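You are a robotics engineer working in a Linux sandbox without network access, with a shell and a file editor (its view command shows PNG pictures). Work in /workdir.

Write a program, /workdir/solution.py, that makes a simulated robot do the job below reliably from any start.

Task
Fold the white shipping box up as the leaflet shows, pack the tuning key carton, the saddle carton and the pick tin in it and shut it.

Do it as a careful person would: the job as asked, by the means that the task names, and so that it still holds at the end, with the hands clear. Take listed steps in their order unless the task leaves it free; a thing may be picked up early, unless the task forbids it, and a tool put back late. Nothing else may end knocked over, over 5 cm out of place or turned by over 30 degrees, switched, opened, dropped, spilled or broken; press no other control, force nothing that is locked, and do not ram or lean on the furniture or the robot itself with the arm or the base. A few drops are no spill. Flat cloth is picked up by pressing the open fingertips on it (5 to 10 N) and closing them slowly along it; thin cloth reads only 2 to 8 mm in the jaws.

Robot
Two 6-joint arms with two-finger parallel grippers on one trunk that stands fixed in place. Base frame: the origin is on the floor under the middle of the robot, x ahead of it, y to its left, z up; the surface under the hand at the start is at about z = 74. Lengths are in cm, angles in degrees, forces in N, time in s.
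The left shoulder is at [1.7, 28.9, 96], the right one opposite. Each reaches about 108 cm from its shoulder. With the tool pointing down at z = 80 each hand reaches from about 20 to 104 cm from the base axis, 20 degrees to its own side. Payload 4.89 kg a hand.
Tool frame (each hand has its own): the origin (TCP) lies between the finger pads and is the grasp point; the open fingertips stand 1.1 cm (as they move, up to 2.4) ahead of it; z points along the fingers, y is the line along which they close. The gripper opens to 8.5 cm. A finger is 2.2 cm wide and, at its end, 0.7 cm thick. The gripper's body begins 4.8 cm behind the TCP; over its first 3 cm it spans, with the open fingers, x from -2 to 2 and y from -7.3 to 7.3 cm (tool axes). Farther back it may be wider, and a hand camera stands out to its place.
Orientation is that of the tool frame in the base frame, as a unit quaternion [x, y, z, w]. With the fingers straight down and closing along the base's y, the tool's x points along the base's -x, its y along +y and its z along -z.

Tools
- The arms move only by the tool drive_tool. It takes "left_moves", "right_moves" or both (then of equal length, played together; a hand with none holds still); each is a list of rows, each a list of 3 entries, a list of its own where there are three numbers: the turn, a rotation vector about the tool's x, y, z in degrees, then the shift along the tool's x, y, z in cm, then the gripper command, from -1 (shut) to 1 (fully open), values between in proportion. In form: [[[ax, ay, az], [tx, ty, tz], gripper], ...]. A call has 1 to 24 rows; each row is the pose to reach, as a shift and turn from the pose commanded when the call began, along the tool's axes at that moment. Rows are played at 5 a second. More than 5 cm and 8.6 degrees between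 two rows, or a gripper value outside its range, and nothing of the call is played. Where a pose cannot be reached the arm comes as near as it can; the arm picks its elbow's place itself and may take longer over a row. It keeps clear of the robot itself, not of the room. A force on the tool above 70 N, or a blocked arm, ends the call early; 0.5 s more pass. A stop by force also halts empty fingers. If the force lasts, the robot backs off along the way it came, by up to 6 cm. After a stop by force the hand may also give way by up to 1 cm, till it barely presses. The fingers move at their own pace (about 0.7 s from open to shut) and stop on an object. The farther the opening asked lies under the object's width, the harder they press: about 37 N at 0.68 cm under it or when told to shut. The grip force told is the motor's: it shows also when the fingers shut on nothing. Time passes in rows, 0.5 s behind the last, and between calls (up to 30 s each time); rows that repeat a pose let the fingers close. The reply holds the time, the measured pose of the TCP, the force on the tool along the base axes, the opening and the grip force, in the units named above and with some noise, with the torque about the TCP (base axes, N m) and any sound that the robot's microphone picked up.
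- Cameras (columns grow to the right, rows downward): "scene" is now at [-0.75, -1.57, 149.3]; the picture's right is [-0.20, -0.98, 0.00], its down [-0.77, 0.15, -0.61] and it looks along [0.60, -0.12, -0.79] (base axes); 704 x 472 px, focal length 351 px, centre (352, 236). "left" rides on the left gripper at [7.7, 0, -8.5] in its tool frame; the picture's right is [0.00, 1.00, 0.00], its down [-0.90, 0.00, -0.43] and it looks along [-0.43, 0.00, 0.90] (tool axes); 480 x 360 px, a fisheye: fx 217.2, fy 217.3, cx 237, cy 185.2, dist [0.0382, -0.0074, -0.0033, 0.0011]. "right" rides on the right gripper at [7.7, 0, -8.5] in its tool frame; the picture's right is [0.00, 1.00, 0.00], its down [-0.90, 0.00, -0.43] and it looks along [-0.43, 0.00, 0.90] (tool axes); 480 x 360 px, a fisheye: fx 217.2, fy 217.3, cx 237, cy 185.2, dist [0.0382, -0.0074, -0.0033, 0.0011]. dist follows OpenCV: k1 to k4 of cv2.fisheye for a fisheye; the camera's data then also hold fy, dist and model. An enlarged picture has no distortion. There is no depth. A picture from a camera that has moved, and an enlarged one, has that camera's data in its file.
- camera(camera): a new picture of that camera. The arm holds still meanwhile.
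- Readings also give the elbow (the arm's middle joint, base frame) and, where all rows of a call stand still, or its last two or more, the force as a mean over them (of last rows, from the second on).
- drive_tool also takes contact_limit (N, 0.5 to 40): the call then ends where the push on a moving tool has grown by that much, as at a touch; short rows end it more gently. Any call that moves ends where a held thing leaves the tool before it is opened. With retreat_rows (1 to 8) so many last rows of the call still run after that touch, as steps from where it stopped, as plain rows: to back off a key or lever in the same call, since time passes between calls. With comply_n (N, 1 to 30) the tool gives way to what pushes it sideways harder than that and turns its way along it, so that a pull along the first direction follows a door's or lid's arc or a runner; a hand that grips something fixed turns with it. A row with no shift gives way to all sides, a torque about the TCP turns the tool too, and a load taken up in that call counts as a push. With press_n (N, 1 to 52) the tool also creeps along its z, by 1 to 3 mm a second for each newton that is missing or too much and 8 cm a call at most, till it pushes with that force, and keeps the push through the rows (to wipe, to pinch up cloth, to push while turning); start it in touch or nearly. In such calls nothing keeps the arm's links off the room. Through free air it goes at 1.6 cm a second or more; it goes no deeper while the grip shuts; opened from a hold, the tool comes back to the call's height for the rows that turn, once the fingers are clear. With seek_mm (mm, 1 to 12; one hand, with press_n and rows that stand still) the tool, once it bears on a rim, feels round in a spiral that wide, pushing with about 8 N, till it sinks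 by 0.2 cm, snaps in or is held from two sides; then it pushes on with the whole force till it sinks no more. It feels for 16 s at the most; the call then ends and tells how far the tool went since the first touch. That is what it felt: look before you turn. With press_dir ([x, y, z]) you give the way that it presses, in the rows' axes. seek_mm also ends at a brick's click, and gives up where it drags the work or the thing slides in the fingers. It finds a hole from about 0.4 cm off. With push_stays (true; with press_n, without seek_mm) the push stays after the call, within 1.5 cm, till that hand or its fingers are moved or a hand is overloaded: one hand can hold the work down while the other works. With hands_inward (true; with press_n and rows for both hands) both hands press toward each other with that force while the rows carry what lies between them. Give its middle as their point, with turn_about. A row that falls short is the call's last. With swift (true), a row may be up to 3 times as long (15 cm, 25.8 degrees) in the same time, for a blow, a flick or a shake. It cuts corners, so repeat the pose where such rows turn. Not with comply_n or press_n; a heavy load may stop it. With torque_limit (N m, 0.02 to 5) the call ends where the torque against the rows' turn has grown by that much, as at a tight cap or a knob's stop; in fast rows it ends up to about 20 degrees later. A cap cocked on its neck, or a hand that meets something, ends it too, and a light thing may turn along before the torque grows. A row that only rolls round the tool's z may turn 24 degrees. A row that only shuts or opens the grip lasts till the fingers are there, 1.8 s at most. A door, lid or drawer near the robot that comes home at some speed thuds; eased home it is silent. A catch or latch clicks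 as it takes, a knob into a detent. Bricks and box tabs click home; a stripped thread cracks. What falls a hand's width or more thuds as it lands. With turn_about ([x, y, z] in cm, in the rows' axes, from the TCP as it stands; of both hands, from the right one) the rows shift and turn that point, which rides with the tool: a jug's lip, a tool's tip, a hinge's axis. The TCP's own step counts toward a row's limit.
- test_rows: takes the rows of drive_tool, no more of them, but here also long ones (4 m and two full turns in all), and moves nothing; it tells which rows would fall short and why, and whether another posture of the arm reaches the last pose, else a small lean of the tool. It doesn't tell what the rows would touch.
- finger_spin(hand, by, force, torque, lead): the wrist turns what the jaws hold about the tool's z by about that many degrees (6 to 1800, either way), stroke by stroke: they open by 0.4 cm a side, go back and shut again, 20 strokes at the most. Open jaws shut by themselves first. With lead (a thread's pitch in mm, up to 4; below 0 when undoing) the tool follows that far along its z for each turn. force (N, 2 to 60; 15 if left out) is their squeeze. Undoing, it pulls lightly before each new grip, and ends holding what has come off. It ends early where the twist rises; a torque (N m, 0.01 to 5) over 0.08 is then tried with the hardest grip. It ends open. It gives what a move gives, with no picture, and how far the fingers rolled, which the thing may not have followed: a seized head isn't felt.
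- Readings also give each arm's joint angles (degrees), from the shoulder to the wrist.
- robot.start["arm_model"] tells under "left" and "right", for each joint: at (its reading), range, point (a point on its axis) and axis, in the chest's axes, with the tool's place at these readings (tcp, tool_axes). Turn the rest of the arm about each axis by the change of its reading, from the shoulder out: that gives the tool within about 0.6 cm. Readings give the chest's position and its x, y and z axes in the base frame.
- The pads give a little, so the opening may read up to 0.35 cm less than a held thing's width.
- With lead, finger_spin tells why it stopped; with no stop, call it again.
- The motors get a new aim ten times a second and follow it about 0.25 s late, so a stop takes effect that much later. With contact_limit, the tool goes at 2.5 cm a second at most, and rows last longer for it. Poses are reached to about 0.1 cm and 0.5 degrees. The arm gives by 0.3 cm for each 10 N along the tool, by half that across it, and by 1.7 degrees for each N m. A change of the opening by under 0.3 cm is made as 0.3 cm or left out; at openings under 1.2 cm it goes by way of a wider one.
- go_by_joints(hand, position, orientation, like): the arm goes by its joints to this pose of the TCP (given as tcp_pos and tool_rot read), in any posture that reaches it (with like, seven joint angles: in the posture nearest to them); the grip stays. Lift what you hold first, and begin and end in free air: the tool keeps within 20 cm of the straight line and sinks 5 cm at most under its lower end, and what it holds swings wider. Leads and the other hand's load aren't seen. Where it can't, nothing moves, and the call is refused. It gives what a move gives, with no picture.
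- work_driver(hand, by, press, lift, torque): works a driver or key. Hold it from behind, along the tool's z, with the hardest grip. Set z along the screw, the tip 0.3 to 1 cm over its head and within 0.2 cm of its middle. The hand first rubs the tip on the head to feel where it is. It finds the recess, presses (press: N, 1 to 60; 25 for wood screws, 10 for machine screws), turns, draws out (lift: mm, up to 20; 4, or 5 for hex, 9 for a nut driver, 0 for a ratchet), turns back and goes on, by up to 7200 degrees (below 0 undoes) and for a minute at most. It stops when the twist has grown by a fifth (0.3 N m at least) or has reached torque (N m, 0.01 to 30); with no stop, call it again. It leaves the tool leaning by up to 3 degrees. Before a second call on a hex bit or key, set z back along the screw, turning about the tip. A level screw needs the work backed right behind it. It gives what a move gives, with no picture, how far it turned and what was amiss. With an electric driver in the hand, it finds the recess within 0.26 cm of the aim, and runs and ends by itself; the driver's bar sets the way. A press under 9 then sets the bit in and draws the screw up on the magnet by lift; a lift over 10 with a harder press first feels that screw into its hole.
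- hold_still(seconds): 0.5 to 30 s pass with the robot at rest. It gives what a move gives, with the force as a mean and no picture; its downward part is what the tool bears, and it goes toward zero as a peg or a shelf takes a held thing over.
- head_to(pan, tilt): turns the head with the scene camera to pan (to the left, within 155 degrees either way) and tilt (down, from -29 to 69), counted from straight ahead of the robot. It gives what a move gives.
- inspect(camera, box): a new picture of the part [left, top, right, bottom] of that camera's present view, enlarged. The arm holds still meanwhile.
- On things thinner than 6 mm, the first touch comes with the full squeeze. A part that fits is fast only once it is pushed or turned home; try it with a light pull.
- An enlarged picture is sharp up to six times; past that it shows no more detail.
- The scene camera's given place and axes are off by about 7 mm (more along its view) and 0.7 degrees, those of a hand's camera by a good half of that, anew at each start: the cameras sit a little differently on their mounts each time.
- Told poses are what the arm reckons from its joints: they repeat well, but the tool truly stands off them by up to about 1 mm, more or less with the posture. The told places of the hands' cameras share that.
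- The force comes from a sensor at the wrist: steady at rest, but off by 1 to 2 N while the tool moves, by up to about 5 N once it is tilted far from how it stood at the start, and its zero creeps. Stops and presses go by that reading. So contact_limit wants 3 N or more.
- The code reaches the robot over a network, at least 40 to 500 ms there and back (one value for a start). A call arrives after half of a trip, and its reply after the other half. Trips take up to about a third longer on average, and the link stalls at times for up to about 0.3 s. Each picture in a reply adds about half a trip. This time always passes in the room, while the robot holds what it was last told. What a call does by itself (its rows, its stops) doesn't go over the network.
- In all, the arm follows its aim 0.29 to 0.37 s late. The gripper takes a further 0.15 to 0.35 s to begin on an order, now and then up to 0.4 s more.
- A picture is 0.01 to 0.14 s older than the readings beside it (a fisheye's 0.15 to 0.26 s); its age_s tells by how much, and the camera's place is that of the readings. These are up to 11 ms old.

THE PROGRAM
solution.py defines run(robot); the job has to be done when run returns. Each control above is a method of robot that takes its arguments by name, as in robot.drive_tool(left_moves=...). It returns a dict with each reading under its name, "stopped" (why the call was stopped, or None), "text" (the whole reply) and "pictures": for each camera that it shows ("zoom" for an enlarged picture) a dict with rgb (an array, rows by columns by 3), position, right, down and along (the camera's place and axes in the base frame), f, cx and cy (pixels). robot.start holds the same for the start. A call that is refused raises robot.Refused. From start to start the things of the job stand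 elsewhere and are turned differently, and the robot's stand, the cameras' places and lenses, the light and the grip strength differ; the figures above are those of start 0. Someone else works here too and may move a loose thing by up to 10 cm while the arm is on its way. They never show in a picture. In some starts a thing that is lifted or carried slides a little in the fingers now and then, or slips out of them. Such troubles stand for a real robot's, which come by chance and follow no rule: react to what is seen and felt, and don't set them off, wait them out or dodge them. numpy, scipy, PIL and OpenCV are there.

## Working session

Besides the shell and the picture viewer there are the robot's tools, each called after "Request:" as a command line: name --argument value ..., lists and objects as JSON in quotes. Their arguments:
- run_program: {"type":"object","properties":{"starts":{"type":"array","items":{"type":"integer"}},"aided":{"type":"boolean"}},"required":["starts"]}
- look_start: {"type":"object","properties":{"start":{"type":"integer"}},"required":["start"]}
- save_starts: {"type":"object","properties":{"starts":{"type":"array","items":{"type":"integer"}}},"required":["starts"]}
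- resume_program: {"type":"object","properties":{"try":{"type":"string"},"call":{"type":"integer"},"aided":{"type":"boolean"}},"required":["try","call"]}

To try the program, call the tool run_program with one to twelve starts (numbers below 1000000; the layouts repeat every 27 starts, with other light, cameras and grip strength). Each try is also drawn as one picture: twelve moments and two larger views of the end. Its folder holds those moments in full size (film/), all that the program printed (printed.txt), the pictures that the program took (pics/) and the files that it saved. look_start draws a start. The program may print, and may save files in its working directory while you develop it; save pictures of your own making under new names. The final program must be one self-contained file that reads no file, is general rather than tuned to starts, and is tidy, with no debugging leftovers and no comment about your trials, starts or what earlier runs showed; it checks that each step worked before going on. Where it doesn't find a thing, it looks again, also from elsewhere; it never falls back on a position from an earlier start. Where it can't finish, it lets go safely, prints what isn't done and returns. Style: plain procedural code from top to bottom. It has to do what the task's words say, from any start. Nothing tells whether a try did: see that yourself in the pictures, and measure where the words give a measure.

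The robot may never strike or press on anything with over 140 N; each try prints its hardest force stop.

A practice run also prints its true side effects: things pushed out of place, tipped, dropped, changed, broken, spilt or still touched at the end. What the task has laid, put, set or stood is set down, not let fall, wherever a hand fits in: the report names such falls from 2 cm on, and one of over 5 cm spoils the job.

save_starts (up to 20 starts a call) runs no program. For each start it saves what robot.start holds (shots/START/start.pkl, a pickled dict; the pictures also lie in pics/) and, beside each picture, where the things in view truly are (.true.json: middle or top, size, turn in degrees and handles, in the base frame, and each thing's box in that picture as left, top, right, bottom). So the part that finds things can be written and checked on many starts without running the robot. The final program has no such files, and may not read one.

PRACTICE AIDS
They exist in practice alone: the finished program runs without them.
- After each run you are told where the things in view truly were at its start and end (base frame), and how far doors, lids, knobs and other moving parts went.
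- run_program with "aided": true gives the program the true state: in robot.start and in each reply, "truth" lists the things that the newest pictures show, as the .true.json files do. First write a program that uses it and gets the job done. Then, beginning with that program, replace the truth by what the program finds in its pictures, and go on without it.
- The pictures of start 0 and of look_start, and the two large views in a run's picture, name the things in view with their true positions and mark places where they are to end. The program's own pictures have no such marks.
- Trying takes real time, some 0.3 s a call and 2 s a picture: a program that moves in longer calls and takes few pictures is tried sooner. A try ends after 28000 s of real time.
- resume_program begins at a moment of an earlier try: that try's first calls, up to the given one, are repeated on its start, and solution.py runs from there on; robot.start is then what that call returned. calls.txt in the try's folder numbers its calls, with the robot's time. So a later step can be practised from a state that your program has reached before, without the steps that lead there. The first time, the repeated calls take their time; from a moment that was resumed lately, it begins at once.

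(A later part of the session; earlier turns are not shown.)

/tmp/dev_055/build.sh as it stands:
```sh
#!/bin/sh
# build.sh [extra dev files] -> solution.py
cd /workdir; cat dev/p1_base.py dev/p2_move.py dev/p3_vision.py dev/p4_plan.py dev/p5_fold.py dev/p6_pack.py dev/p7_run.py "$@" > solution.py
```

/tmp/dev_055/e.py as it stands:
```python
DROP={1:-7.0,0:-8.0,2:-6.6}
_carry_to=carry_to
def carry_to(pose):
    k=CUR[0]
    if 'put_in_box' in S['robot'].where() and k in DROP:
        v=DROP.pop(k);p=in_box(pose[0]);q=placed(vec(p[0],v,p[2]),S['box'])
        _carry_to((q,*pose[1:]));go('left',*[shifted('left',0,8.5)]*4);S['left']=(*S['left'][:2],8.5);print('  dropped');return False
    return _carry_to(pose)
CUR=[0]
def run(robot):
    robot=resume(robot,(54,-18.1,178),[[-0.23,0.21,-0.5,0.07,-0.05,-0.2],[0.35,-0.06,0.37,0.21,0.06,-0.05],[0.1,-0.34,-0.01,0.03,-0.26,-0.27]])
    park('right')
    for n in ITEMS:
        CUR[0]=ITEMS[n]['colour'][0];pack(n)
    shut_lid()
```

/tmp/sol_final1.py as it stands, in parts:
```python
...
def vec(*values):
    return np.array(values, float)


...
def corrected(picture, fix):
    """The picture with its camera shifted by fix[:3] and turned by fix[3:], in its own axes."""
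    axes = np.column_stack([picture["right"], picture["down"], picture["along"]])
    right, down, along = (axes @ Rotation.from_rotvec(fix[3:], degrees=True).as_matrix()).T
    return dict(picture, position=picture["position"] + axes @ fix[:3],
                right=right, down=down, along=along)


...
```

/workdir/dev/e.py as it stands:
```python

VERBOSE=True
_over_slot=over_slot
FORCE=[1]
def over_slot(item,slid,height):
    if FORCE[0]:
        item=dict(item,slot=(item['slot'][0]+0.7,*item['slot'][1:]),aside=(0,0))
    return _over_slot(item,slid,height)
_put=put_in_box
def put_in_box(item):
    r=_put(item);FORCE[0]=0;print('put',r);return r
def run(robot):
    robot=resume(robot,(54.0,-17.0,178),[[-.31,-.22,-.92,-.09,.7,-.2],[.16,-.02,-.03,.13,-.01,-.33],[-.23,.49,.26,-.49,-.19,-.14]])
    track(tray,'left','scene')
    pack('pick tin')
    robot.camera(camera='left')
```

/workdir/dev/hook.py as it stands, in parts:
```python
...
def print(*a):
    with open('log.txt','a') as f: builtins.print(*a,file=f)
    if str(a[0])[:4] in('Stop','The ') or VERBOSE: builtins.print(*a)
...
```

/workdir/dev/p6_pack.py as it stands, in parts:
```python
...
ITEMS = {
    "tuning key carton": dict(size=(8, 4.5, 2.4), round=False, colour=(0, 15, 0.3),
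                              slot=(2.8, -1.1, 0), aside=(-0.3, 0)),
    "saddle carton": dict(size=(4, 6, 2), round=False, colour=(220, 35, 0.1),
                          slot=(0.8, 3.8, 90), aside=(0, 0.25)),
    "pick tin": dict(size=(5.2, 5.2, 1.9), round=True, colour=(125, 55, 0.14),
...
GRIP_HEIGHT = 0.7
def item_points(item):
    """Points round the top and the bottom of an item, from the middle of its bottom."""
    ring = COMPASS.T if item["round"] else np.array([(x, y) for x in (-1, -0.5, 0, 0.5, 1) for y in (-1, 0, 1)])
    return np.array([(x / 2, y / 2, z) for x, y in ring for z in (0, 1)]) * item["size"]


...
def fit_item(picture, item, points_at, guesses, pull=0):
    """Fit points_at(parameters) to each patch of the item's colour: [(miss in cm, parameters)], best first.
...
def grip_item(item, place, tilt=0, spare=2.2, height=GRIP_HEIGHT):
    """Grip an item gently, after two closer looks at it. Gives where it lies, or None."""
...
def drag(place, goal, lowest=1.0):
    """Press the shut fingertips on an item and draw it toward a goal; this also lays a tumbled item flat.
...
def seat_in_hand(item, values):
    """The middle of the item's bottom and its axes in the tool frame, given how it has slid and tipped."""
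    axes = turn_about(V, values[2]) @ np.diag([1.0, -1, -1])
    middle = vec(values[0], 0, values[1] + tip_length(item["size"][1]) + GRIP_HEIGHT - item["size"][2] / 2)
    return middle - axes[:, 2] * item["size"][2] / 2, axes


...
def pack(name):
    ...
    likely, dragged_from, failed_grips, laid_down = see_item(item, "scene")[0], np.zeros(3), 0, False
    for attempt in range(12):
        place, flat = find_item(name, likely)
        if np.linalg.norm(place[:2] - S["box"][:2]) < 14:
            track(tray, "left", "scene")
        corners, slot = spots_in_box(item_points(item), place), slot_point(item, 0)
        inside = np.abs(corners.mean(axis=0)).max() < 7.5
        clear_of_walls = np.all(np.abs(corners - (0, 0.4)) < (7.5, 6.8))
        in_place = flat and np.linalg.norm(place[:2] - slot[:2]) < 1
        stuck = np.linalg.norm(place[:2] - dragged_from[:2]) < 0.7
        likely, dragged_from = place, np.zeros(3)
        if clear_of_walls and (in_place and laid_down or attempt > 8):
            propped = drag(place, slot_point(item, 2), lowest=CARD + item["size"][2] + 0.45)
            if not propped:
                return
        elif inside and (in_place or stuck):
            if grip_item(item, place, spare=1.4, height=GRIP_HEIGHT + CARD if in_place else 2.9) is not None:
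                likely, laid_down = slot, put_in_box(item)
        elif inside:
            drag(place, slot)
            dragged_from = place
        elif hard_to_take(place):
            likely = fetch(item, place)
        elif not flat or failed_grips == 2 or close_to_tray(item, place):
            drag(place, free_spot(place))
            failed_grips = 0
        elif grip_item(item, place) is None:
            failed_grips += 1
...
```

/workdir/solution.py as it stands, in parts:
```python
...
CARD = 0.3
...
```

Request:
resume_program --try "056_start1039" --call 380 --aided true

```text
start 1039: the program crashed; ended at 913 s after 186 calls; force stops 0; side effects: none; picture: runs/057_start1039/film.png
truly, at the start (base frame, cm): white shipping box middle [55.5, -12.3, 74.1], turned 149.0 degrees; tuning key carton middle [54.8, 15.5, 75.2], turned -9.0 degrees; white shipping box inside top [55.4, -12.5, 74.3], turned 149.0 degrees; saddle carton middle [68.9, 18.0, 75.0], turned 157.0 degrees; pick tin middle [80.5, 12.1, 74.9], turned -26.0 degrees; folded yellow t-shirt middle [55.2, 35.5, 77.1], turned -89.0 degrees; folded yellow t-shirt middle [55.5, 35.9, 75.0], turned -91.0 degrees; white shipping box left back ear middle [59.6, -26.6, 74.1], turned to 0.0 degrees (shut 90.0, open 0.0); white shipping box back wall middle [50.2, -21.2, 74.1], turned to -0.0 degrees (shut 90.0, open 0.0); white shipping box left side middle [64.8, -17.8, 74.1], turned to -0.0 degrees (shut 90.0, open 0.0); white shipping box left lid wing middle [53.4, -34.9, 74.1], turned to 0.0 degrees (shut 90.0, open 0.0); white shipping box lid middle [45.2, -29.6, 74.1], turned to 0.0 degrees (shut 90.0, open 0.0); white shipping box right back ear middle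 [41.0, -15.6, 74.1], turned to 0.0 degrees (shut 90.0, open 0.0); white shipping box left front ear middle [70.0, -9.0, 74.1], turned to -0.0 degrees (shut 90.0, open 0.0); white shipping box right side middle [46.2, -6.8, 74.1], turned to -0.0 degrees (shut 90.0, open 0.0); white shipping box front wall middle [60.7, -3.4, 74.1], turned to -0.0 degrees (shut 90.0, open 0.0)
truly, at the end (base frame, cm): white shipping box middle [54.0, -17.1, 74.1], turned 178.0 degrees; tuning key carton middle [50.9, -15.8, 75.5], turned -2.0 degrees; white shipping box inside top [54.0, -17.3, 74.3], turned 178.0 degrees; saddle carton middle [53.1, -21.1, 75.3], turned 178.0 degrees; pick tin middle [57.0, -16.3, 76.4], turned -24.0 degrees; white shipping box left side middle [62.1, -17.4, 76.8], turned to 89.8 degrees (shut 90.0, open 0.0); white shipping box wall top middle [54.2, -9.8, 79.5], turned to 87.1 degrees (shut 90.0, open 0.0); white shipping box inner wall middle [54.2, -10.1, 76.9], turned to 92.1 degrees (shut 90.0, open 0.0); white shipping box left back ear middle [59.0, -24.8, 76.8], turned to 86.0 degrees (shut 90.0, open 0.0); white shipping box front wall middle [54.2, -9.4, 76.8], turned to 89.5 degrees (shut 90.0, open 0.0); white shipping box back wall middle [53.7, -26.8, 75.8], turned to 38.8 degrees (shut 90.0, open 0.0); white shipping box right back ear middle [48.5, -24.5, 76.8], turned to 86.4 degrees (shut 90.0, open 0.0); white shipping box right side middle [45.8, -16.9, 76.8], turned to 90.1 degrees (shut 90.0, open 0.0); white shipping box left lid wing middle [61.2, -33.6, 83.8], turned to 89.7 degrees (shut 90.0, open 0.0); white shipping box lid middle [53.4, -34.4, 82.1], turned to 1.3 degrees (shut 90.0, open 0.0); white shipping box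 right lid wing middle [45.8, -33.1, 83.8], turned to 89.5 degrees (shut 90.0, open 0.0)
truly, parts that move: white shipping box left back ear turns from 90 (shut) to 0 (open) degrees: 0 at the start, -51.6 to 146.2 on the way, 86 at the end; white shipping box back wall turns from 90 (shut) to 0 (open) degrees: -0 at the start, -0 to 38.8 on the way, 38.8 at the end; white shipping box left side turns from 90 (shut) to 0 (open) degrees: -0 at the start, -0 to 152.7 on the way, 89.8 at the end; white shipping box left lid wing turns from 90 (shut) to 0 (open) degrees: 0 at the start, 0 to 151 on the way, 89.7 at the end; white shipping box lid turns from 90 (shut) to 0 (open) degrees: 0 at the start, -1.8 to 10.9 on the way, 1.3 at the end; white shipping box right back ear turns from 90 (shut) to 0 (open) degrees: 0 at the start, -49.8 to 147.5 on the way, 86.4 at the end; white shipping box left front ear turns from 90 (shut) to 0 (open) degrees: -0 at the start, -51.6 to 147.5 on the way, 89.6 at the end; white shipping box right side turns from 90 (shut) to 0 (open) degrees: -0 at the start, -0 to 152.2 on the way, 90.1 at the end
3
  [101] see pic left [ 57.3 -16.5 -19.6]  [0.1 0. ] z 76.5 t 34
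TRACK [104] pack 0.0/133/45 0.0/133/45
  [104] track ('left', 'scene') [ 54.03 -17.02 178.07] moved 0.01 err [0.03 0.08 0.07] sup 45 ['pack:1280']
  [108] drag [ 57.28 -16.5 ] -> [ 58.3  -16.57] met=True
  [112] see pic left [ 57.3 -16.5 -39.5]  [0.1 0. ] z 76.5 t 34
TRACK [115] pack 0.0/133/44 0.0/133/44
  [115] track ('left', 'scene') [ 54.02 -17.03 178.1 ] moved 0.01 err [0.02 0.07 0.1 ] sup 44 ['pack:1280']
  [129] see pic left [ 57.3 -16.4 -29.5]  [0.1 0.1] z 76.5 t 34
TRACK [132] pack 0.0/128/41 0.0/128/41
  [132] track ('left', 'scene') [ 54.02 -17.01 178.11] moved 0.01 err [0.02 0.09 0.11] sup 41 ['pack:1280']
  [136] drag [ 57.29 -16.44] -> [ 58.29 -16.55] met=True
  [140] see pic left [ 57.3 -16.4 -30. ]  [ 0.2 -0. ] z 76.5 t 33
TRACK [143] pack 0.0/136/48 0.0/136/48
  [143] track ('left', 'scene') [ 54.01 -17.03 178.2 ] moved 0.04 err [0.01 0.07 0.2 ] sup 48 ['pack:1280']
  [157] see pic left [ 57.2 -16.4 -39.9]  [0.1 0. ] z 76.5 t 33
TRACK [160] pack 0.0/133/45 0.0/133/45
  [160] track ('left', 'scene') [ 54.01 -17.04 178.15] moved 0.02 err [0.01 0.06 0.15] sup 45 ['pack:1280']
  [164] pat [ 57.23 -16.38] -> [ 58.87 -16.59] met=True
  [168] see pic left [ 57.2 -16.4  20.4]  [0.1 0. ] z 76.5 t 33
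TRACK [171] pack 0.0/135/47 0.0/135/47
  [171] track ('left', 'scene') [ 54.03 -17.03 178.11] moved 0.02 err [0.03 0.07 0.11] sup 47 ['pack:1280']
  [175] pat [ 57.25 -16.37] -> [ 58.89 -16.6 ] met=True
  [179] see pic left [ 57.2 -16.3 -39.5]  [0.1 0.1] z 76.5 t 33
TRACK [182] pack 0.0/131/44 0.0/131/44
  [182] track ('left', 'scene') [ 54.03 -17.03 178.18] moved 0.03 err [0.03 0.07 0.18] sup 44 ['pack:1280']
  [186] pat [ 57.2  -16.34] -> [ 58.9  -16.59] met=True
Traceback (most recent call last):
  File "solution.py", line 1552, in run
    pack('pick tin')
    ~~~~^^^^^^^^^^^^
  File "solution.py", line 1513, in pack
    _pack(n);t=T.get(n);print(f"[{S['robot'].n}] t={S['robot'].t:.0f} packed {n}",*([in_box(vec(*t['centre'])),round(wrapped(t['yaw']-S['box'][2],180)),t['tilt']] if t else []))
    ~~~~~^^^
  File "solution.py", line 1306, in pack
    raise Trouble(f"the {name} does not come to lie in the box")
<run_path>.Trouble: the pick tin does not come to lie in the box
```

```bash
cd /workdir; cat runs/057_start1039/log.txt | grep -v TRACK | cut -c1-200 | head -70; ls runs/057_start1039/pics | head -100 | tr '\n' ' '
```

```text
  [3] track ('left', 'scene') [ 54.03 -17.05 178.04] moved 0.06 err [0.03 0.05 0.04] sup 50 []
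  [7] see pic scene [ 59.  -16.9  20.6] NOTFLAT [ 1.1 -0.2] z 76.3 t 29
  [10] see pic left [ 57.9 -16.7 -49.6]  [0. 0.] z 76.3 t 29
  [13] track ('left', 'scene') [ 54.03 -17.03 178.07] moved 0.02 err [0.03 0.07 0.07] sup 47 ['pack:1280']
  [24] in hand [-0.03 -0.3  15.36] w=5.12 f=16.7
  [27] in hand [ 0.06 -0.37 16.87] w=5.12 f=16.8
  [31] track ('left', 'scene') [ 54.06 -17.06 178.04] moved 0.05 err [0.06 0.04 0.04] sup 41 ['put_in_box:1252']
  [33] in hand [ 0.03 -0.37 16.4 ] w=5.12 f=16.4
  [37] in hand [-0.03 -0.33 14.98] w=5.12 f=16.7
put True
  [44] see pic left [ 57.2 -16.6  60.5]  [ 0.1 -0. ] z 76.5 t 35
  [47] track ('left', 'scene') [ 54.03 -17.03 178.09] moved 0.04 err [0.03 0.07 0.09] sup 43 ['pack:1280']
  [51] drag [ 57.15 -16.64] -> [ 58.3  -16.57] met=True
  [55] see pic left [ 57.3 -16.7  -9.9]  [ 0.1 -0.1] z 76.5 t 34
  [58] track ('left', 'scene') [ 54.02 -17.04 178.09] moved 0.01 err [0.02 0.06 0.09] sup 43 ['pack:1280']
  [72] see pic left [ 57.3 -16.5  10.1]  [ 0.1 -0. ] z 76.5 t 34
  [75] track ('left', 'scene') [ 54.03 -17.04 178.05] moved 0.01 err [0.03 0.06 0.05] sup 44 ['pack:1280']
  [79] drag [ 57.29 -16.54] -> [ 58.3  -16.58] met=True
  [83] see pic left [ 57.3 -16.5 -49.6]  [0.1 0. ] z 76.5 t 34
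  [86] track ('left', 'scene') [ 54.02 -17.02 178.1 ] moved 0.03 err [0.02 0.08 0.1 ] sup 39 ['pack:1280']
    [95] stopped in row 4 (left hand): the held thing left the tool; the commanded pose is now the  pack:1513>pack:1292>grip_item:1143
  [101] see pic left [ 57.3 -16.5 -19.6]  [0.1 0. ] z 76.5 t 34
  [104] track ('left', 'scene') [ 54.03 -17.02 178.07] moved 0.01 err [0.03 0.08 0.07] sup 45 ['pack:1280']
  [108] drag [ 57.28 -16.5 ] -> [ 58.3  -16.57] met=True
  [112] see pic left [ 57.3 -16.5 -39.5]  [0.1 0. ] z 76.5 t 34
  [115] track ('left', 'scene') [ 54.02 -17.03 178.1 ] moved 0.01 err [0.02 0.07 0.1 ] sup 44 ['pack:1280']
  [129] see pic left [ 57.3 -16.4 -29.5]  [0.1 0.1] z 76.5 t 34
  [132] track ('left', 'scene') [ 54.02 -17.01 178.11] moved 0.01 err [0.02 0.09 0.11] sup 41 ['pack:1280']
  [136] drag [ 57.29 -16.44] -> [ 58.29 -16.55] met=True
  [140] see pic left [ 57.3 -16.4 -30. ]  [ 0.2 -0. ] z 76.5 t 33
  [143] track ('left', 'scene') [ 54.01 -17.03 178.2 ] moved 0.04 err [0.01 0.07 0.2 ] sup 48 ['pack:1280']
  [157] see pic left [ 57.2 -16.4 -39.9]  [0.1 0. ] z 76.5 t 33
  [160] track ('left', 'scene') [ 54.01 -17.04 178.15] moved 0.02 err [0.01 0.06 0.15] sup 45 ['pack:1280']
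  [164] pat [ 57.23 -16.38] -> [ 58.87 -16.59] met=True
  [168] see pic left [ 57.2 -16.4  20.4]  [0.1 0. ] z 76.5 t 33
  [171] track ('left', 'scene') [ 54.03 -17.03 178.11] moved 0.02 err [0.03 0.07 0.11] sup 47 ['pack:1280']
  [175] pat [ 57.25 -16.37] -> [ 58.89 -16.6 ] met=True
  [179] see pic left [ 57.2 -16.3 -39.5]  [0.1 0.1] z 76.5 t 33
  [182] track ('left', 'scene') [ 54.03 -17.03 178.18] moved 0.03 err [0.03 0.07 0.18] sup 44 ['pack:1280']
  [186] pat [ 57.2  -16.34] -> [ 58.9  -16.59] met=True
429_scene.json 429_scene.png 431_left.json 431_left.png 432_scene.json 432_scene.png 434_scene.json 434_scene.png 436_scene.json 436_scene.png 439_left.json 439_left.png 441_left.json 441_left.png 442_scene.json 442_scene.png 445_left.json 445_left.png 448_left.json 448_left.png 453_left.json 453_left.png 456_left.json 456_left.png 459_left.json 459_left.png 460_scene.json 460_scene.png 462_left.json 462_left.png 466_left.json 466_left.png 473_left.json 473_left.png 475_left.json 475_left.png 476_scene.json 476_scene.png 484_left.json 484_left.png 486_left.json 486_left.png 487_scene.json 487_scene.png 490_left.json 490_left.png 493_left.json 493_left.png 501_left.json 501_left.png 503_left.json 503_left.png 504_scene.json 504_scene.png 512_left.json 512_left.png 514_left.json 514_left.png 515_scene.json 515_scene.png 518_left.json 518_left.png 521_left.json 521_left.png 530_left.json 530_left.png 532_left.json 532_left.png 533_scene.json 533_scene.png 541_left.json 541_left.png 543_left.json 543_left.png 544_scene.json 544_scene.png 547_left.json 547_left.png 550_left.json 550_left.png 558_left.json 558_left.png 560_left.json 560_left.png 561_scene.json 561_scene.png 569_left.json 569_left.png 571_left.json 571_left.png 572_scene.json 572_scene.png 575_left.json 575_left.png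 578_left.json 578_left.png 586_left.json 586_left.png 588_left.json 588_left.png 
```

View /workdir/runs/057_start1039/film.png

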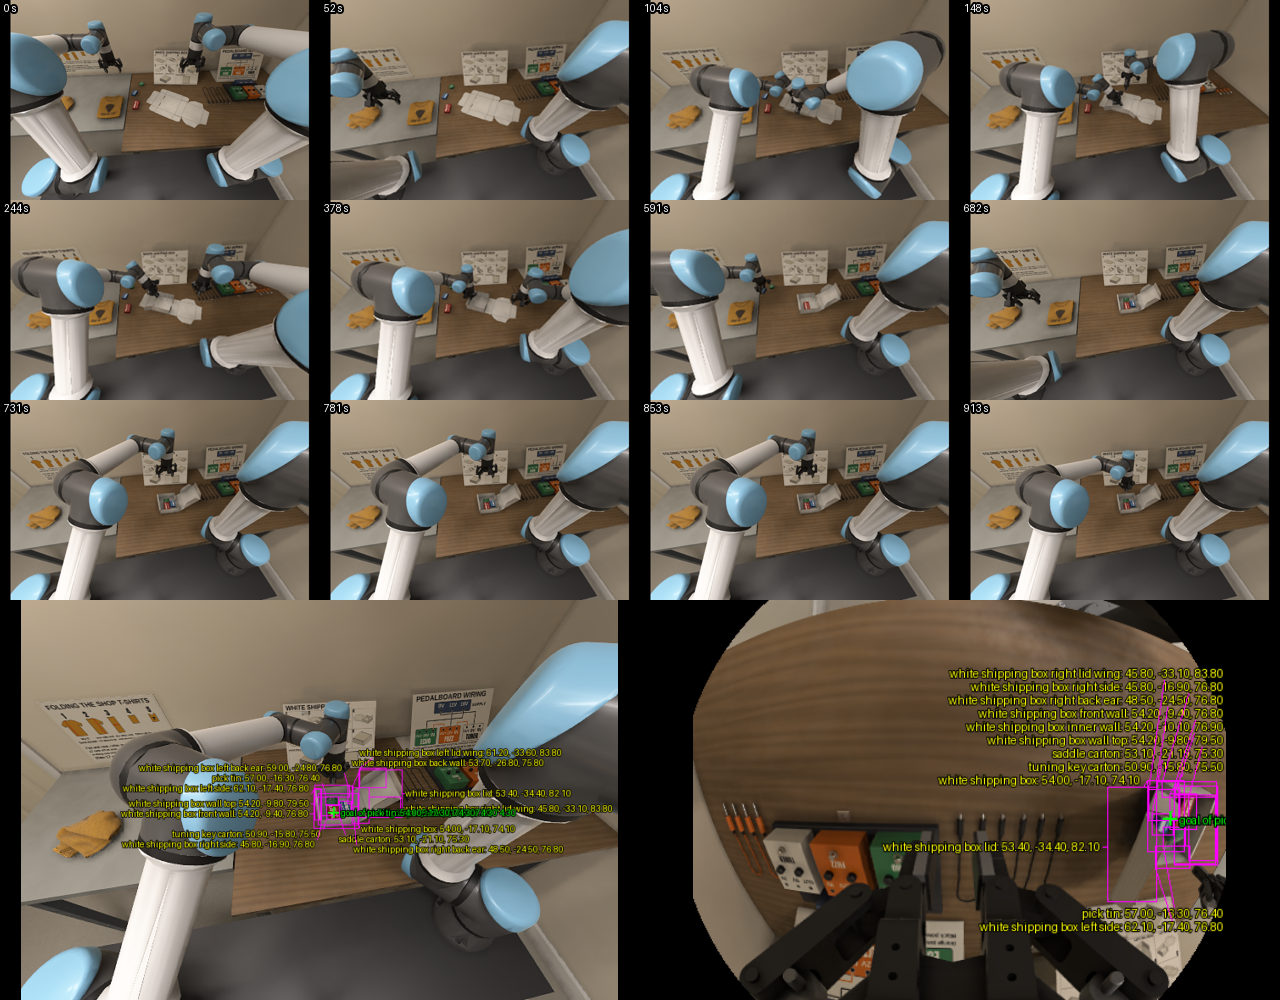

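```bash
cd /workdir; python3 - <<'EOF'
from PIL import Image
import glob
fs=['439_left','445_left','448_left','459_left','466_left','473_left','484_left','490_left','493_left','501_left','518_left','521_left']
W=Image.new('RGB',(480*4,360*3))
for i,f in enumerate(fs):
    W.paste(Image.open(f'runs/057_start1039/pics/{f}.png'),(i%4*480,i//4*360))
W.save('/tmp/a.png')
EOF
sed -n 425,505p runs/057_start1039/calls.txt | tr '\n' ';' | cut -c1-2500
```

```text
425 730.5 s hold_still;426 730.7 s camera;427 731.0 s camera;428 733.2 s drive_tool;429 736.5 s drive_tool;430 738.1 s drive_tool;431 739.9 s drive_tool;432 741.2 s drive_tool;433 742.4 s drive_tool;434 743.6 s hold_still;435 743.8 s camera;436 745.1 s hold_still;437 745.3 s camera;438 745.6 s camera;439 747.6 s drive_tool;440 748.8 s hold_still;441 749.0 s camera;442 750.3 s drive_tool;443 751.5 s hold_still;444 751.7 s camera;445 752.9 s drive_tool;446 755.1 s drive_tool;447 757.4 s drive_tool;448 760.0 s drive_tool;449 761.2 s drive_tool;450 762.4 s drive_tool;451 763.6 s hold_still;452 763.8 s camera;453 765.1 s hold_still;454 765.4 s camera;455 765.7 s camera;456 767.9 s drive_tool;457 771.1 s drive_tool;458 772.8 s drive_tool;459 774.6 s drive_tool;460 775.8 s drive_tool;461 777.6 s drive_tool;462 778.9 s hold_still;463 779.1 s camera;464 780.4 s hold_still;465 780.6 s camera;466 780.9 s camera;467 782.9 s drive_tool;468 784.1 s hold_still;469 784.3 s camera;470 785.6 s drive_tool;471 786.8 s hold_still;472 787.0 s camera;473 788.2 s drive_tool;474 790.4 s drive_tool;475 793.1 s drive_tool;476 794.2 s drive_tool;477 796.6 s drive_tool;478 797.8 s drive_tool;479 799.0 s drive_tool;480 800.2 s hold_still;481 800.4 s camera;482 801.7 s hold_still;483 801.9 s camera;484 802.2 s camera;485 804.4 s drive_tool;486 807.8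 s drive_tool;487 809.4 s drive_tool;488 811.2 s drive_tool;489 812.4 s drive_tool;490 814.3 s drive_tool;491 815.5 s hold_still;492 815.7 s camera;493 817.0 s hold_still;494 817.2 s camera;495 817.5 s camera;496 819.5 s drive_tool;497 820.7 s hold_still;498 820.9 s camera;499 822.2 s drive_tool;500 823.4 s hold_still;501 823.6 s camera;502 824.8 s drive_tool;503 827.0 s drive_tool;504 829.3 s drive_tool;505 832.1 s drive_tool;
```

View /tmp/a.png

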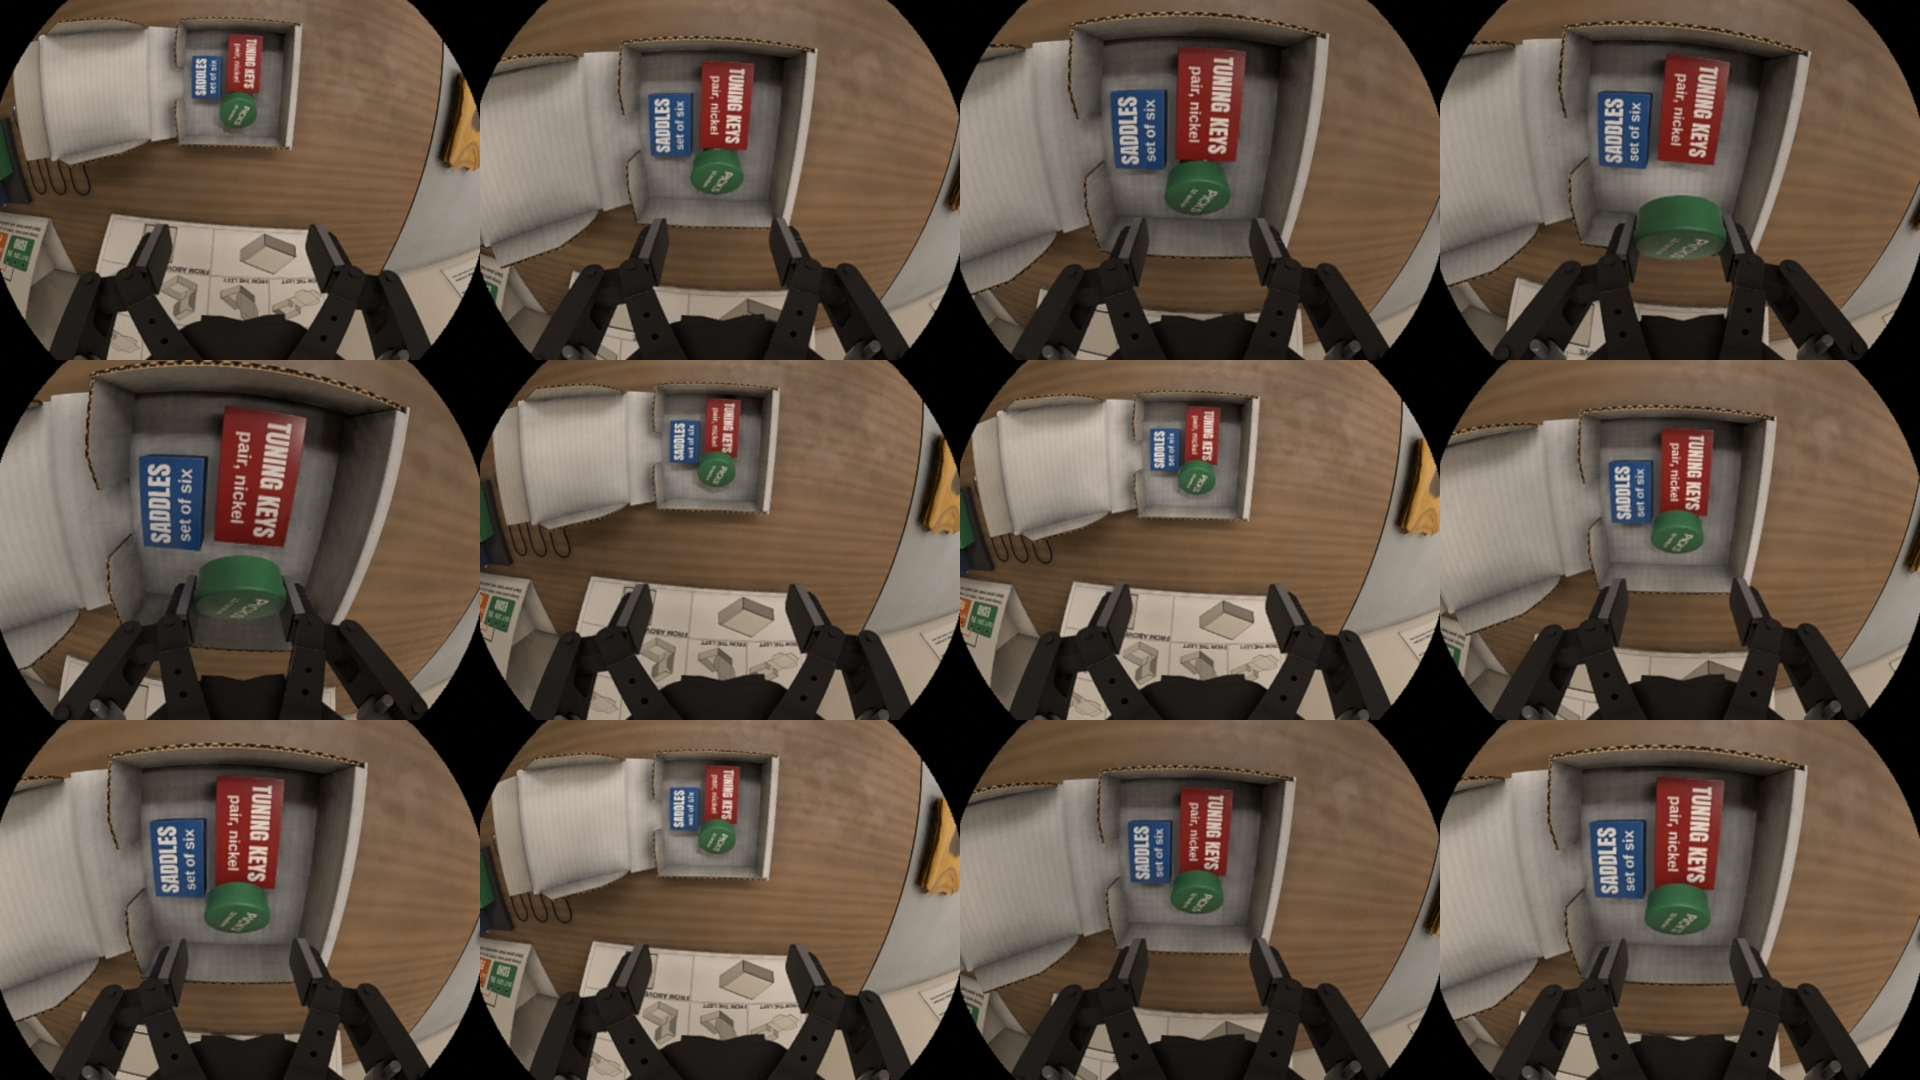

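```bash
cd /workdir; python3 - <<'EOF'
p='dev/p6_pack.py';s=open(p).read()
old=s[s.index("        in_place = flat and np.linalg.norm(place[:2] - slot[:2]) < 1\n"):s.index("        elif inside:\n            drag(place, slot)")]
new='''        off_slot = np.linalg.norm(place[:2] - slot[:2])
        in_place = flat and off_slot < 1
        stuck = np.linalg.norm(place[:2] - dragged_from[:2]) < 0.7
        likely, dragged_from = place, np.zeros(3)
        if clear_of_walls and attempt > 8:
            return
        if clear_of_walls and in_place and laid_down:
            propped = drag(place, slot, lowest=CARD + item["size"][2] + 0.45)
            if not propped:
                return
            laid_down = False
        elif inside and (in_place or stuck):
            if grip_item(item, place, spare=1.4, height=GRIP_HEIGHT + CARD if off_slot < 2 else 2.9) is not None:
                likely, laid_down = slot, put_in_box(item)
'''
s=s.replace(old,new);open(p,'w').write(s)
EOF
dev/build.sh dev/hook.py dev/e.py; python3 -c "import ast;ast.parse(open('solution.py').read())"
```

```text
(no output)
```

Request:
resume_program --try "056_start1039" --call 380 --aided true

```text
start 1039: the program ran to its end; ended at 850 s after 141 calls; force stops 0; side effects: none; picture: runs/058_start1039/film.png
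truly, at the start (base frame, cm): white shipping box middle [55.5, -12.3, 74.1], turned 149.0 degrees; tuning key carton middle [54.8, 15.5, 75.2], turned -9.0 degrees; white shipping box inside top [55.4, -12.5, 74.3], turned 149.0 degrees; saddle carton middle [68.9, 18.0, 75.0], turned 157.0 degrees; pick tin middle [80.5, 12.1, 74.9], turned -26.0 degrees; folded yellow t-shirt middle [55.2, 35.5, 77.1], turned -89.0 degrees; folded yellow t-shirt middle [55.5, 35.9, 75.0], turned -91.0 degrees; white shipping box left back ear middle [59.6, -26.6, 74.1], turned to 0.0 degrees (shut 90.0, open 0.0); white shipping box back wall middle [50.2, -21.2, 74.1], turned to -0.0 degrees (shut 90.0, open 0.0); white shipping box left side middle [64.8, -17.8, 74.1], turned to -0.0 degrees (shut 90.0, open 0.0); white shipping box left lid wing middle [53.4, -34.9, 74.1], turned to 0.0 degrees (shut 90.0, open 0.0); white shipping box lid middle [45.2, -29.6, 74.1], turned to 0.0 degrees (shut 90.0, open 0.0); white shipping box right back ear middle [41.0, -15.6, 74.1], turned to 0.0 degrees (shut 90.0, open 0.0); white shipping box left front ear middle [70.0, -9.0, 74.1], turned to -0.0 degrees (shut 90.0, open 0.0); white shipping box right side middle [46.2, -6.8, 74.1], turned to -0.0 degrees (shut 90.0, open 0.0); white shipping box front wall middle [60.7, -3.4, 74.1], turned to -0.0 degrees (shut 90.0, open 0.0)
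truly, at the end (base frame, cm): white shipping box middle [54.0, -17.1, 74.1], turned 178.0 degrees; tuning key carton middle [51.2, -15.9, 75.5], turned -2.0 degrees; white shipping box inside top [54.0, -17.3, 74.3], turned 178.0 degrees; saddle carton middle [53.1, -21.1, 75.3], turned 178.0 degrees; pick tin middle [57.8, -16.6, 75.2], turned -17.0 degrees; white shipping box wall top middle [54.2, -9.8, 79.5], turned to 87.1 degrees (shut 90.0, open 0.0); white shipping box left side middle [62.1, -17.4, 76.8], turned to 89.8 degrees (shut 90.0, open 0.0); white shipping box inner wall middle [54.2, -10.2, 76.9], turned to 92.1 degrees (shut 90.0, open 0.0); white shipping box front wall middle [54.2, -9.4, 76.8], turned to 89.5 degrees (shut 90.0, open 0.0); white shipping box left back ear middle [59.0, -24.8, 76.8], turned to 86.0 degrees (shut 90.0, open 0.0); white shipping box back wall middle [53.7, -26.9, 75.8], turned to 38.8 degrees (shut 90.0, open 0.0); white shipping box right side middle [45.8, -16.9, 76.8], turned to 90.1 degrees (shut 90.0, open 0.0); white shipping box right back ear middle [48.5, -24.5, 76.8], turned to 86.4 degrees (shut 90.0, open 0.0); white shipping box left lid wing middle [61.2, -33.6, 83.8], turned to 89.7 degrees (shut 90.0, open 0.0); white shipping box lid middle [53.4, -34.4, 82.1], turned to 1.3 degrees (shut 90.0, open 0.0); white shipping box right lid wing middle [45.8, -33.1, 83.8], turned to 89.5 degrees (shut 90.0, open 0.0)
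truly, parts that move: white shipping box left back ear turns from 90 (shut) to 0 (open) degrees: 0 at the start, 0 to 86 on the way, 86 at the end; white shipping box back wall turns from 90 (shut) to 0 (open) degrees: -0 at the start, -0 to 38.8 on the way, 38.8 at the end; white shipping box left side turns from 90 (shut) to 0 (open) degrees: -0 at the start, -0 to 89.8 on the way, 89.8 at the end; white shipping box left lid wing turns from 90 (shut) to 0 (open) degrees: 0 at the start, 0 to 89.7 on the way, 89.7 at the end; white shipping box lid turns from 90 (shut) to 0 (open) degrees: 0 at the start, 0 to 1.3 on the way, 1.3 at the end; white shipping box right back ear turns from 90 (shut) to 0 (open) degrees: 0 at the start, 0 to 86.4 on the way, 86.4 at the end; white shipping box left front ear turns from 90 (shut) to 0 (open) degrees: -0 at the start, -0 to -0 on the way, -0 at the end; white shipping box right side turns from 90 (shut) to 0 (open) degrees: -0 at the start, -0 to 90.1 on the way, 90.1 at the end
  10.5]  [0.  0.1] z 76.3 t 29
TRACK [13] pack 0.0/128/43 0.0/128/43
  [13] track ('left', 'scene') [ 54.04 -17.02 178.13] moved 0.03 err [0.04 0.08 0.13] sup 43 ['pack:1280']
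  [24] in hand [-0.07 -0.26 14.59] w=5.12 f=16.7
  [27] in hand [ 0.06 -0.43 17.22] w=5.12 f=15.7
TRACK [31] put_in_box 0.0/79/36 0.0/80/35
  [31] track ('left', 'scene') [ 54.07 -17.03 178.11] moved 0.03 err [0.07 0.07 0.11] sup 35 ['put_in_box:1252']
  [33] in hand [-0.01 -0.39 16.47] w=5.12 f=16.1
  [37] in hand [-0.03 -0.32 14.96] w=5.12 f=16.5
put True
  [44] see pic left [ 57.2 -16.6   0.1]  [0.1 0. ] z 76.5 t 36
TRACK [47] pack 0.1/124/41 0.1/124/41
  [47] track ('left', 'scene') [ 54.03 -17.01 178.08] moved 0.05 err [0.03 0.09 0.08] sup 41 ['pack:1280']
  [51] drag [ 57.15 -16.57] -> [ 58.29 -16.55] met=True
  [55] see pic left [ 57.2 -16.6  -9.4]  [0.1 0. ] z 76.5 t 35
TRACK [58] pack 0.0/131/46 0.0/131/46
  [58] track ('left', 'scene') [ 54.03 -17.04 177.99] moved 0.05 err [ 0.03  0.06 -0.01] sup 46 ['pack:1280']
  [69] in hand [ 0.01 -0.41 20.9 ] w=5.16 f=21.2
  [72] in hand None w=5.16 f=20.3
TRACK [76] put_in_box 0.0/87/41 0.0/87/41
  [76] track ('left', 'scene') [ 54.07 -17.02 178.02] moved 0.04 err [0.07 0.08 0.02] sup 41 ['put_in_box:1252']
  [78] in hand None w=5.16 f=20.3
  [82] in hand [ 0.06 -0.45 21.49] w=5.16 f=20.7
put True
  [89] see pic left [ 57.7 -16.7  30.2]  [0.1 0. ] z 76.4 t 30
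TRACK [92] pack 0.0/136/47 0.0/136/47
  [92] track ('left', 'scene') [ 54.03 -17.04 178.06] moved 0.04 err [0.03 0.06 0.06] sup 47 ['pack:1280']
  [96] pat [ 57.7  -16.69] -> [ 58.29 -16.58] met=True
  [100] see pic left [ 57.7 -16.6 -19.8]  [0.1 0.1] z 76.4 t 30
TRACK [103] pack 0.0/134/44 0.0/132/44
  [103] track ('left', 'scene') [ 54.03 -17.03 178.04] moved 0.01 err [0.03 0.07 0.04] sup 44 ['pack:1280']
  [114] in hand [-0.19 -0.3  15.81] w=5.16 f=16.5
  [117] in hand [-0.04 -0.45 18.26] w=5.16 f=16.8
TRACK [121] put_in_box 0.0/83/41 0.0/85/41
  [121] track ('left', 'scene') [ 54.06 -17.01 178.03] moved 0.04 err [0.06 0.09 0.03] sup 41 ['put_in_box:1252']
  [123] in hand [-0.03 -0.45 18.37] w=5.16 f=16.5
  [127] in hand [-0.15 -0.33 16.81] w=5.16 f=16.8
put True
  [134] see pic left [ 57.8 -16.6  -9.4]  [0. 0.] z 75.2 t 0
TRACK [137] pack 0.0/123/39 0.0/123/39
  [137] track ('left', 'scene') [ 54.03 -17.01 178.09] moved 0.03 err [0.03 0.09 0.09] sup 39 ['pack:1280']
  [140] pat [ 57.83 -16.58] -> [ 58.29 -16.55] met=False
[140] t=850 packed pick tin [-3.76 -0.53  1.2 ] -15 0
```

```bash
cd /workdir; cat dev/p1_base.py | sed -n 1,200p; cat /tmp/grips.py; cat runs/057_start1039/pics/453_left.json; grep -n "def take" -A28 dev/p3_vision.py
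```

```text
"""Fold the white shipping box, pack the two cartons and the tin, and shut it.

Lengths are in cm and angles in degrees. The box frame has its origin on the
table under the middle of the box floor, with u across the box, v toward the
lid and z up. The place of a thing on the table is (x, y, yaw). A hand pose is
(TCP position, rotation matrix, jaw opening) in the base frame.
"""
import re

import cv2
import numpy as np
from scipy.ndimage import distance_transform_edt, map_coordinates
from scipy.optimize import least_squares
from scipy.spatial.transform import Rotation

TABLE = 74.0
CARD = 0.3
U, V, UP = np.eye(3)
HANDS = ("left", "right")
CAMERAS = HANDS + ("scene",)
SHOULDER = {"left": (1.7, 28.9), "right": (1.7, -28.9)}
REACH_CENTRE = {"left": (0, 44.7), "right": (0, -44.7)}
PARKED = {"left": (45, 42, 100), "right": (42, -64, 100)}

# What is known so far: the last reply, the commanded poses, the cameras'
# corrections, the place of the box and the map of the table.
S = {}


class Trouble(Exception):
    """A step did not work."""


# ---------------------------------------------------------------- geometry

def vec(*values):
    return np.array(values, float)


def sin(angle):
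    return np.sin(np.radians(angle))


def cos(angle):
    return np.cos(np.radians(angle))


def turn_about(axis, angle):
    return Rotation.from_rotvec(axis * np.radians(angle)).as_matrix()


def angle_between(first, second):
    return np.degrees(Rotation.from_matrix(first.T @ second).magnitude())


def wrapped(angle, period=360):
    return (angle + period / 2) % period - period / 2


def placed(points, place):
    """Base-frame position of points of a thing; place may be an array of places."""
    place = np.asarray(place, float)
    shape = place.shape[:-1] + (1,) * (points.ndim - 1)
    x, y, yaw = (place[..., i].reshape(shape) for i in range(3))
    u, v, z = np.moveaxis(points, -1, 0)
    return np.stack(np.broadcast_arrays(x + u * cos(yaw) - v * sin(yaw),
                                        y + u * sin(yaw) + v * cos(yaw), TABLE + z), -1)


def box_axes():
    return turn_about(UP, S["box"][2])


def in_box(point):
    return box_axes().T @ (point - placed(np.zeros(3), S["box"]))


def apart(first, second):
    """How far two places of the box differ, as the mean gap of its two ends."""
    ends = vec((0, -16, 0), (0, 26, 0))
    return np.linalg.norm(placed(ends, first) - placed(ends, second), axis=-1).mean(-1)


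def place_grid(xs, ys, yaws):
    return np.stack(np.meshgrid(xs, ys, yaws, indexing="ij"), -1).reshape(-1, 3)


import sys,glob,json,numpy as np,os
for d in sorted(glob.glob(f'/workdir/runs/{sys.argv[1]}_*')):
    out=[]
    for f in sorted(glob.glob(d+'/pics/*_left.json')):
        j=json.load(open(f));p,r,dn,a=(np.array(j[k]) for k in('position','right','down','along'))
        x=-.9*dn-.43*a;z=-.43*dn+.9*a;t=p-7.7*x+8.5*z
        if t[2]<77.6 and z[2]<-.97 and int(os.path.basename(f).split('_')[0])>230: out.append(f"{os.path.basename(f).split('_')[0]}({t[0]:.0f},{t[1]:.0f},{t[2]:.1f})")
    print(d.split('start')[-1],len(out),*out)
{"position": [50.78, -16.62, 85.55], "right": [0.001, 1.0, 0.0032], "down": [0.903, -0.0022, 0.4297], "along": [0.4297, 0.0025, -0.903], "f": 217.2, "cx": 237.0, "cy": 185.2, "fy": 217.3, "dist": [0.0382, -0.0074, -0.0033, 0.0011], "model": "fisheye", "age_s": 0.204}42:def take(camera):
43-    picture = S["robot"].camera(camera=camera)["pictures"][camera]
44-    picture = dict(picture, camera=camera, rgb=picture["rgb"].astype(np.float32) + 1)
45-    return corrected(picture, S["fix"][camera])
46-
47-
48-def project(picture, points):
49-    """Pixel (column, row) of base-frame points."""
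50-    ray = points - picture["position"]
51-    x, y, z = ray @ picture["right"], ray @ picture["down"], ray @ picture["along"]
52-    if picture.get("model") == "fisheye":
53-        radius = np.hypot(x, y) + 1e-9
54-        angle = np.minimum(np.arctan2(radius, z), 1.5)
55-        scale = angle * np.polyval([*picture["dist"][::-1], 1], angle ** 2) / radius
56-    else:
57-        scale = 1 / np.maximum(z, 0.1)
58-    return np.stack([picture["cx"] - 0.5 + picture["f"] * scale * x,
59-                     picture["cy"] - 0.5 + picture.get("fy", picture["f"]) * scale * y], -1)
60-
61-
62-def channel(picture, index, pixels):
63-    return map_coordinates(picture["rgb"][..., index], [pixels[..., 1], pixels[..., 0]],
64-                           order=1, cval=1.0)
65-
66-
67-def card_on_wood(picture, inner, outer):
68-    """0..1: how clearly the inner pixels show white card and the outer ones wood."""
69-    red_in, blue_in, red_out, blue_out = (channel(picture, i, pixels)
70-                                          for pixels in (inner, outer) for i in (0, 2))
```

```bash
cd /workdir; mkdir -p /tmp/ih; cat > /tmp/ih/t.py <<'EOF'
import sys,glob,json,os,numpy as np
from PIL import Image
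src=''.join(open(f'/workdir/dev/{p}.py').read() for p in('p1_base','p2_move','p3_vision','p4_plan','p5_fold','p6_pack','p7_run'))
exec(src)
np.set_printoptions(precision=2,suppress=True,linewidth=200)
def load(f):
    j=json.load(open(f));p={k:(np.array(v) if isinstance(v,list) else v) for k,v in j.items()}
    p['rgb']=np.array(Image.open(f[:-4]+'png').convert('RGB')).astype(np.float32)+1;p['camera']='left'
    return p
def tool(p):
    x=-.9*p['down']-.43*p['along'];z=-.43*p['down']+.9*p['along'];x/=np.linalg.norm(x);z/=np.linalg.norm(z)
    return p['position']-7.7*x+8.5*z,np.column_stack([x,np.cross(z,x),z])
def fit(p,item,pull,fix=None):
    position,rotation=tool(p)
    if fix is not None: p=corrected(p,vec(*fix))
    def points_at(values):
        bottom,axes=seat_in_hand(item,values)
        return position+(bottom+item_points(item)@axes.T)@rotation.T
    f=fit_item(p,item,points_at,[np.zeros(3)],pull=vec(0,0,pull))
    return f[0] if f else None
if __name__=='__main__':
    tin=ITEMS['pick tin'];fix=[-.31,-.22,-.92,-.09,.7,-.2]
    for d in sys.argv[1:]:
        for f in sorted(glob.glob(f'/workdir/runs/{d}/pics/*_left.json')):
            p=load(f);t,R=tool(p)
            if t[2]>88 or R[2,2]>-.8 or int(os.path.basename(f).split('_')[0])<230: continue
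            r=fit(p,tin,1,fix)
            if r is None or r[0]>.6 or abs(r[1][1])>1.5 or abs(r[1][0])>2: continue
            print(os.path.basename(f)[:3],np.round(t,1),*[f'| {x[0]:.2f} {x[1]}' for x in (fit(p,tin,k,fix) for k in(1,.5,.25,.1,0))])
EOF
python3 /tmp/ih/t.py 056_start1039 058_start1039
```

```text
397 [80.6 12.  76.7] | 0.12 [ 0.14 -0.24  3.63] | 0.10 [ 0.2  -0.37  8.48] | 0.09 [ 0.24 -0.45 11.18] | 0.09 [ 0.26 -0.48 11.96] | 0.09 [ 0.26 -0.48 12.12]
400 [80.6 12.  83.8] | 0.09 [0.01 0.04 2.41] | 0.08 [ 0.05 -0.06  6.32] | 0.08 [ 0.08 -0.11  8.13] | 0.07 [ 0.09 -0.13  8.79] | 0.07 [ 0.09 -0.14  8.95]
403 [ 58.1 -16.6  83.8] | 0.07 [-0.08  0.16  1.56] | 0.06 [-0.06  0.1   3.93] | 0.06 [-0.04  0.05  5.79] | 0.06 [-0.03  0.03  6.46] | 0.06 [-0.03  0.03  6.54]
406 [ 58.1 -16.6  83.8] | 0.07 [-0.08  0.15  1.6 ] | 0.07 [-0.05  0.09  4.07] | 0.06 [-0.03  0.03  6.06] | 0.06 [-0.02  0.02  6.47] | 0.06 [-0.02  0.02  6.6 ]
410 [ 58.1 -16.6  80.3] | 0.06 [-0.08  0.18  0.55] | 0.06 [-0.08  0.16  1.41] | 0.06 [-0.07  0.14  2.21] | 0.06 [-0.07  0.13  2.59] | 0.06 [-0.06  0.13  2.68]
454 [ 58.5 -16.6  77. ] | 0.23 [-0.11 -0.29 14.56] | 0.15 [ 0.14 -0.66 24.81] | 0.09 [ 0.22 -0.77 27.85] | 0.07 [ 0.25 -0.8  28.74] | 0.06 [ 0.25 -0.8  28.91]
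457 [ 58.4 -16.6  84.1] | 0.25 [-0.01 -0.43 17.17] | 0.15 [ 0.26 -0.79 27.22] | 0.09 [ 0.34 -0.89 30.17] | 0.06 [ 0.36 -0.92 31.03] | 0.05 [ 0.37 -0.93 31.2 ]
460 [ 57.7 -16.5  83.4] | 0.25 [-0.02 -0.43 17.09] | 0.15 [ 0.24 -0.79 27.1 ] | 0.10 [ 0.33 -0.89 30.13] | 0.07 [ 0.35 -0.92 31.02] | 0.06 [ 0.36 -0.92 31.19]
463 [ 57.8 -16.5  83.4] | 0.25 [-0.04 -0.38 16.92] | 0.15 [ 0.23 -0.74 27.  ] | 0.10 [ 0.31 -0.85 30.07] | 0.07 [ 0.34 -0.87 30.92] | 0.06 [ 0.34 -0.88 31.04]
467 [ 57.6 -16.5  79.7] | 0.23 [-0.1  -0.32 14.9 ] | 0.15 [ 0.16 -0.7  25.21] | 0.09 [ 0.24 -0.8  28.13] | 0.07 [ 0.27 -0.83 29.02] | 0.06 [ 0.27 -0.83 29.19]
499 [ 57.8 -16.5  77.1] | 0.29 [-0.06 -0.42 20.87] | 0.18 [ 0.24 -0.81 31.35] | 0.11 [ 0.33 -0.91 34.55] | 0.08 [ 0.36 -0.93 35.46] | 0.07 [ 0.36 -0.94 35.65]
502 [ 57.8 -16.5  84.1] | 0.30 [ 0.06 -0.55 22.47] | 0.18 [ 0.36 -0.91 32.66] | 0.11 [ 0.45 -1.01 35.88] | 0.08 [ 0.47 -1.03 36.72] | 0.07 [ 0.48 -1.03 36.91]
505 [ 58.8 -16.6  83.5] | 0.30 [ 0.07 -0.55 22.52] | 0.18 [ 0.36 -0.91 32.77] | 0.11 [ 0.45 -1.01 35.95] | 0.08 [ 0.48 -1.03 36.81] | 0.07 [ 0.48 -1.04 37.  ]
508 [ 58.8 -16.6  83.5] | 0.30 [ 0.06 -0.54 22.34] | 0.18 [ 0.35 -0.91 32.57] | 0.11 [ 0.45 -1.   35.84] | 0.08 [ 0.47 -1.02 36.67] | 0.07 [ 0.47 -1.03 36.86]
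512 [ 58.9 -16.6  79.9] | 0.29 [-0.   -0.46 21.41] | 0.18 [ 0.29 -0.83 31.61] | 0.12 [ 0.38 -0.93 34.86] | 0.09 [ 0.4  -0.95 35.72] | 0.08 [ 0.41 -0.96 35.88]
544 [ 58.1 -16.6  77.1] | 0.25 [-0.21 -0.34 16.23] | 0.16 [ 0.06 -0.71 26.28] | 0.11 [ 0.14 -0.82 29.3 ] | 0.09 [ 0.17 -0.84 30.07] | 0.09 [ 0.17 -0.85 30.25]
547 [ 58.1 -16.6  84.1] | 0.26 [-0.1  -0.48 18.28] | 0.16 [ 0.16 -0.82 27.96] | 0.11 [ 0.25 -0.92 30.98] | 0.08 [ 0.28 -0.95 31.9 ] | 0.07 [ 0.28 -0.96 32.08]
550 [ 58.9 -16.6  83.4] | 0.26 [-0.1  -0.45 18.33] | 0.16 [ 0.17 -0.81 28.09] | 0.10 [ 0.26 -0.91 31.15] | 0.07 [ 0.28 -0.93 32.07] | 0.07 [ 0.29 -0.94 32.25]
553 [ 58.9 -16.6  83.4] | 0.26 [-0.09 -0.46 18.31] | 0.16 [ 0.17 -0.82 28.05] | 0.10 [ 0.26 -0.92 31.09] | 0.07 [ 0.29 -0.94 32.01] | 0.07 [ 0.29 -0.95 32.19]
557 [ 58.9 -16.5  79.7] | 0.25 [-0.19 -0.35 16.71] | 0.16 [ 0.08 -0.71 26.75] | 0.10 [ 0.17 -0.81 29.69] | 0.07 [ 0.19 -0.84 30.54] | 0.07 [ 0.2  -0.85 30.71]
```

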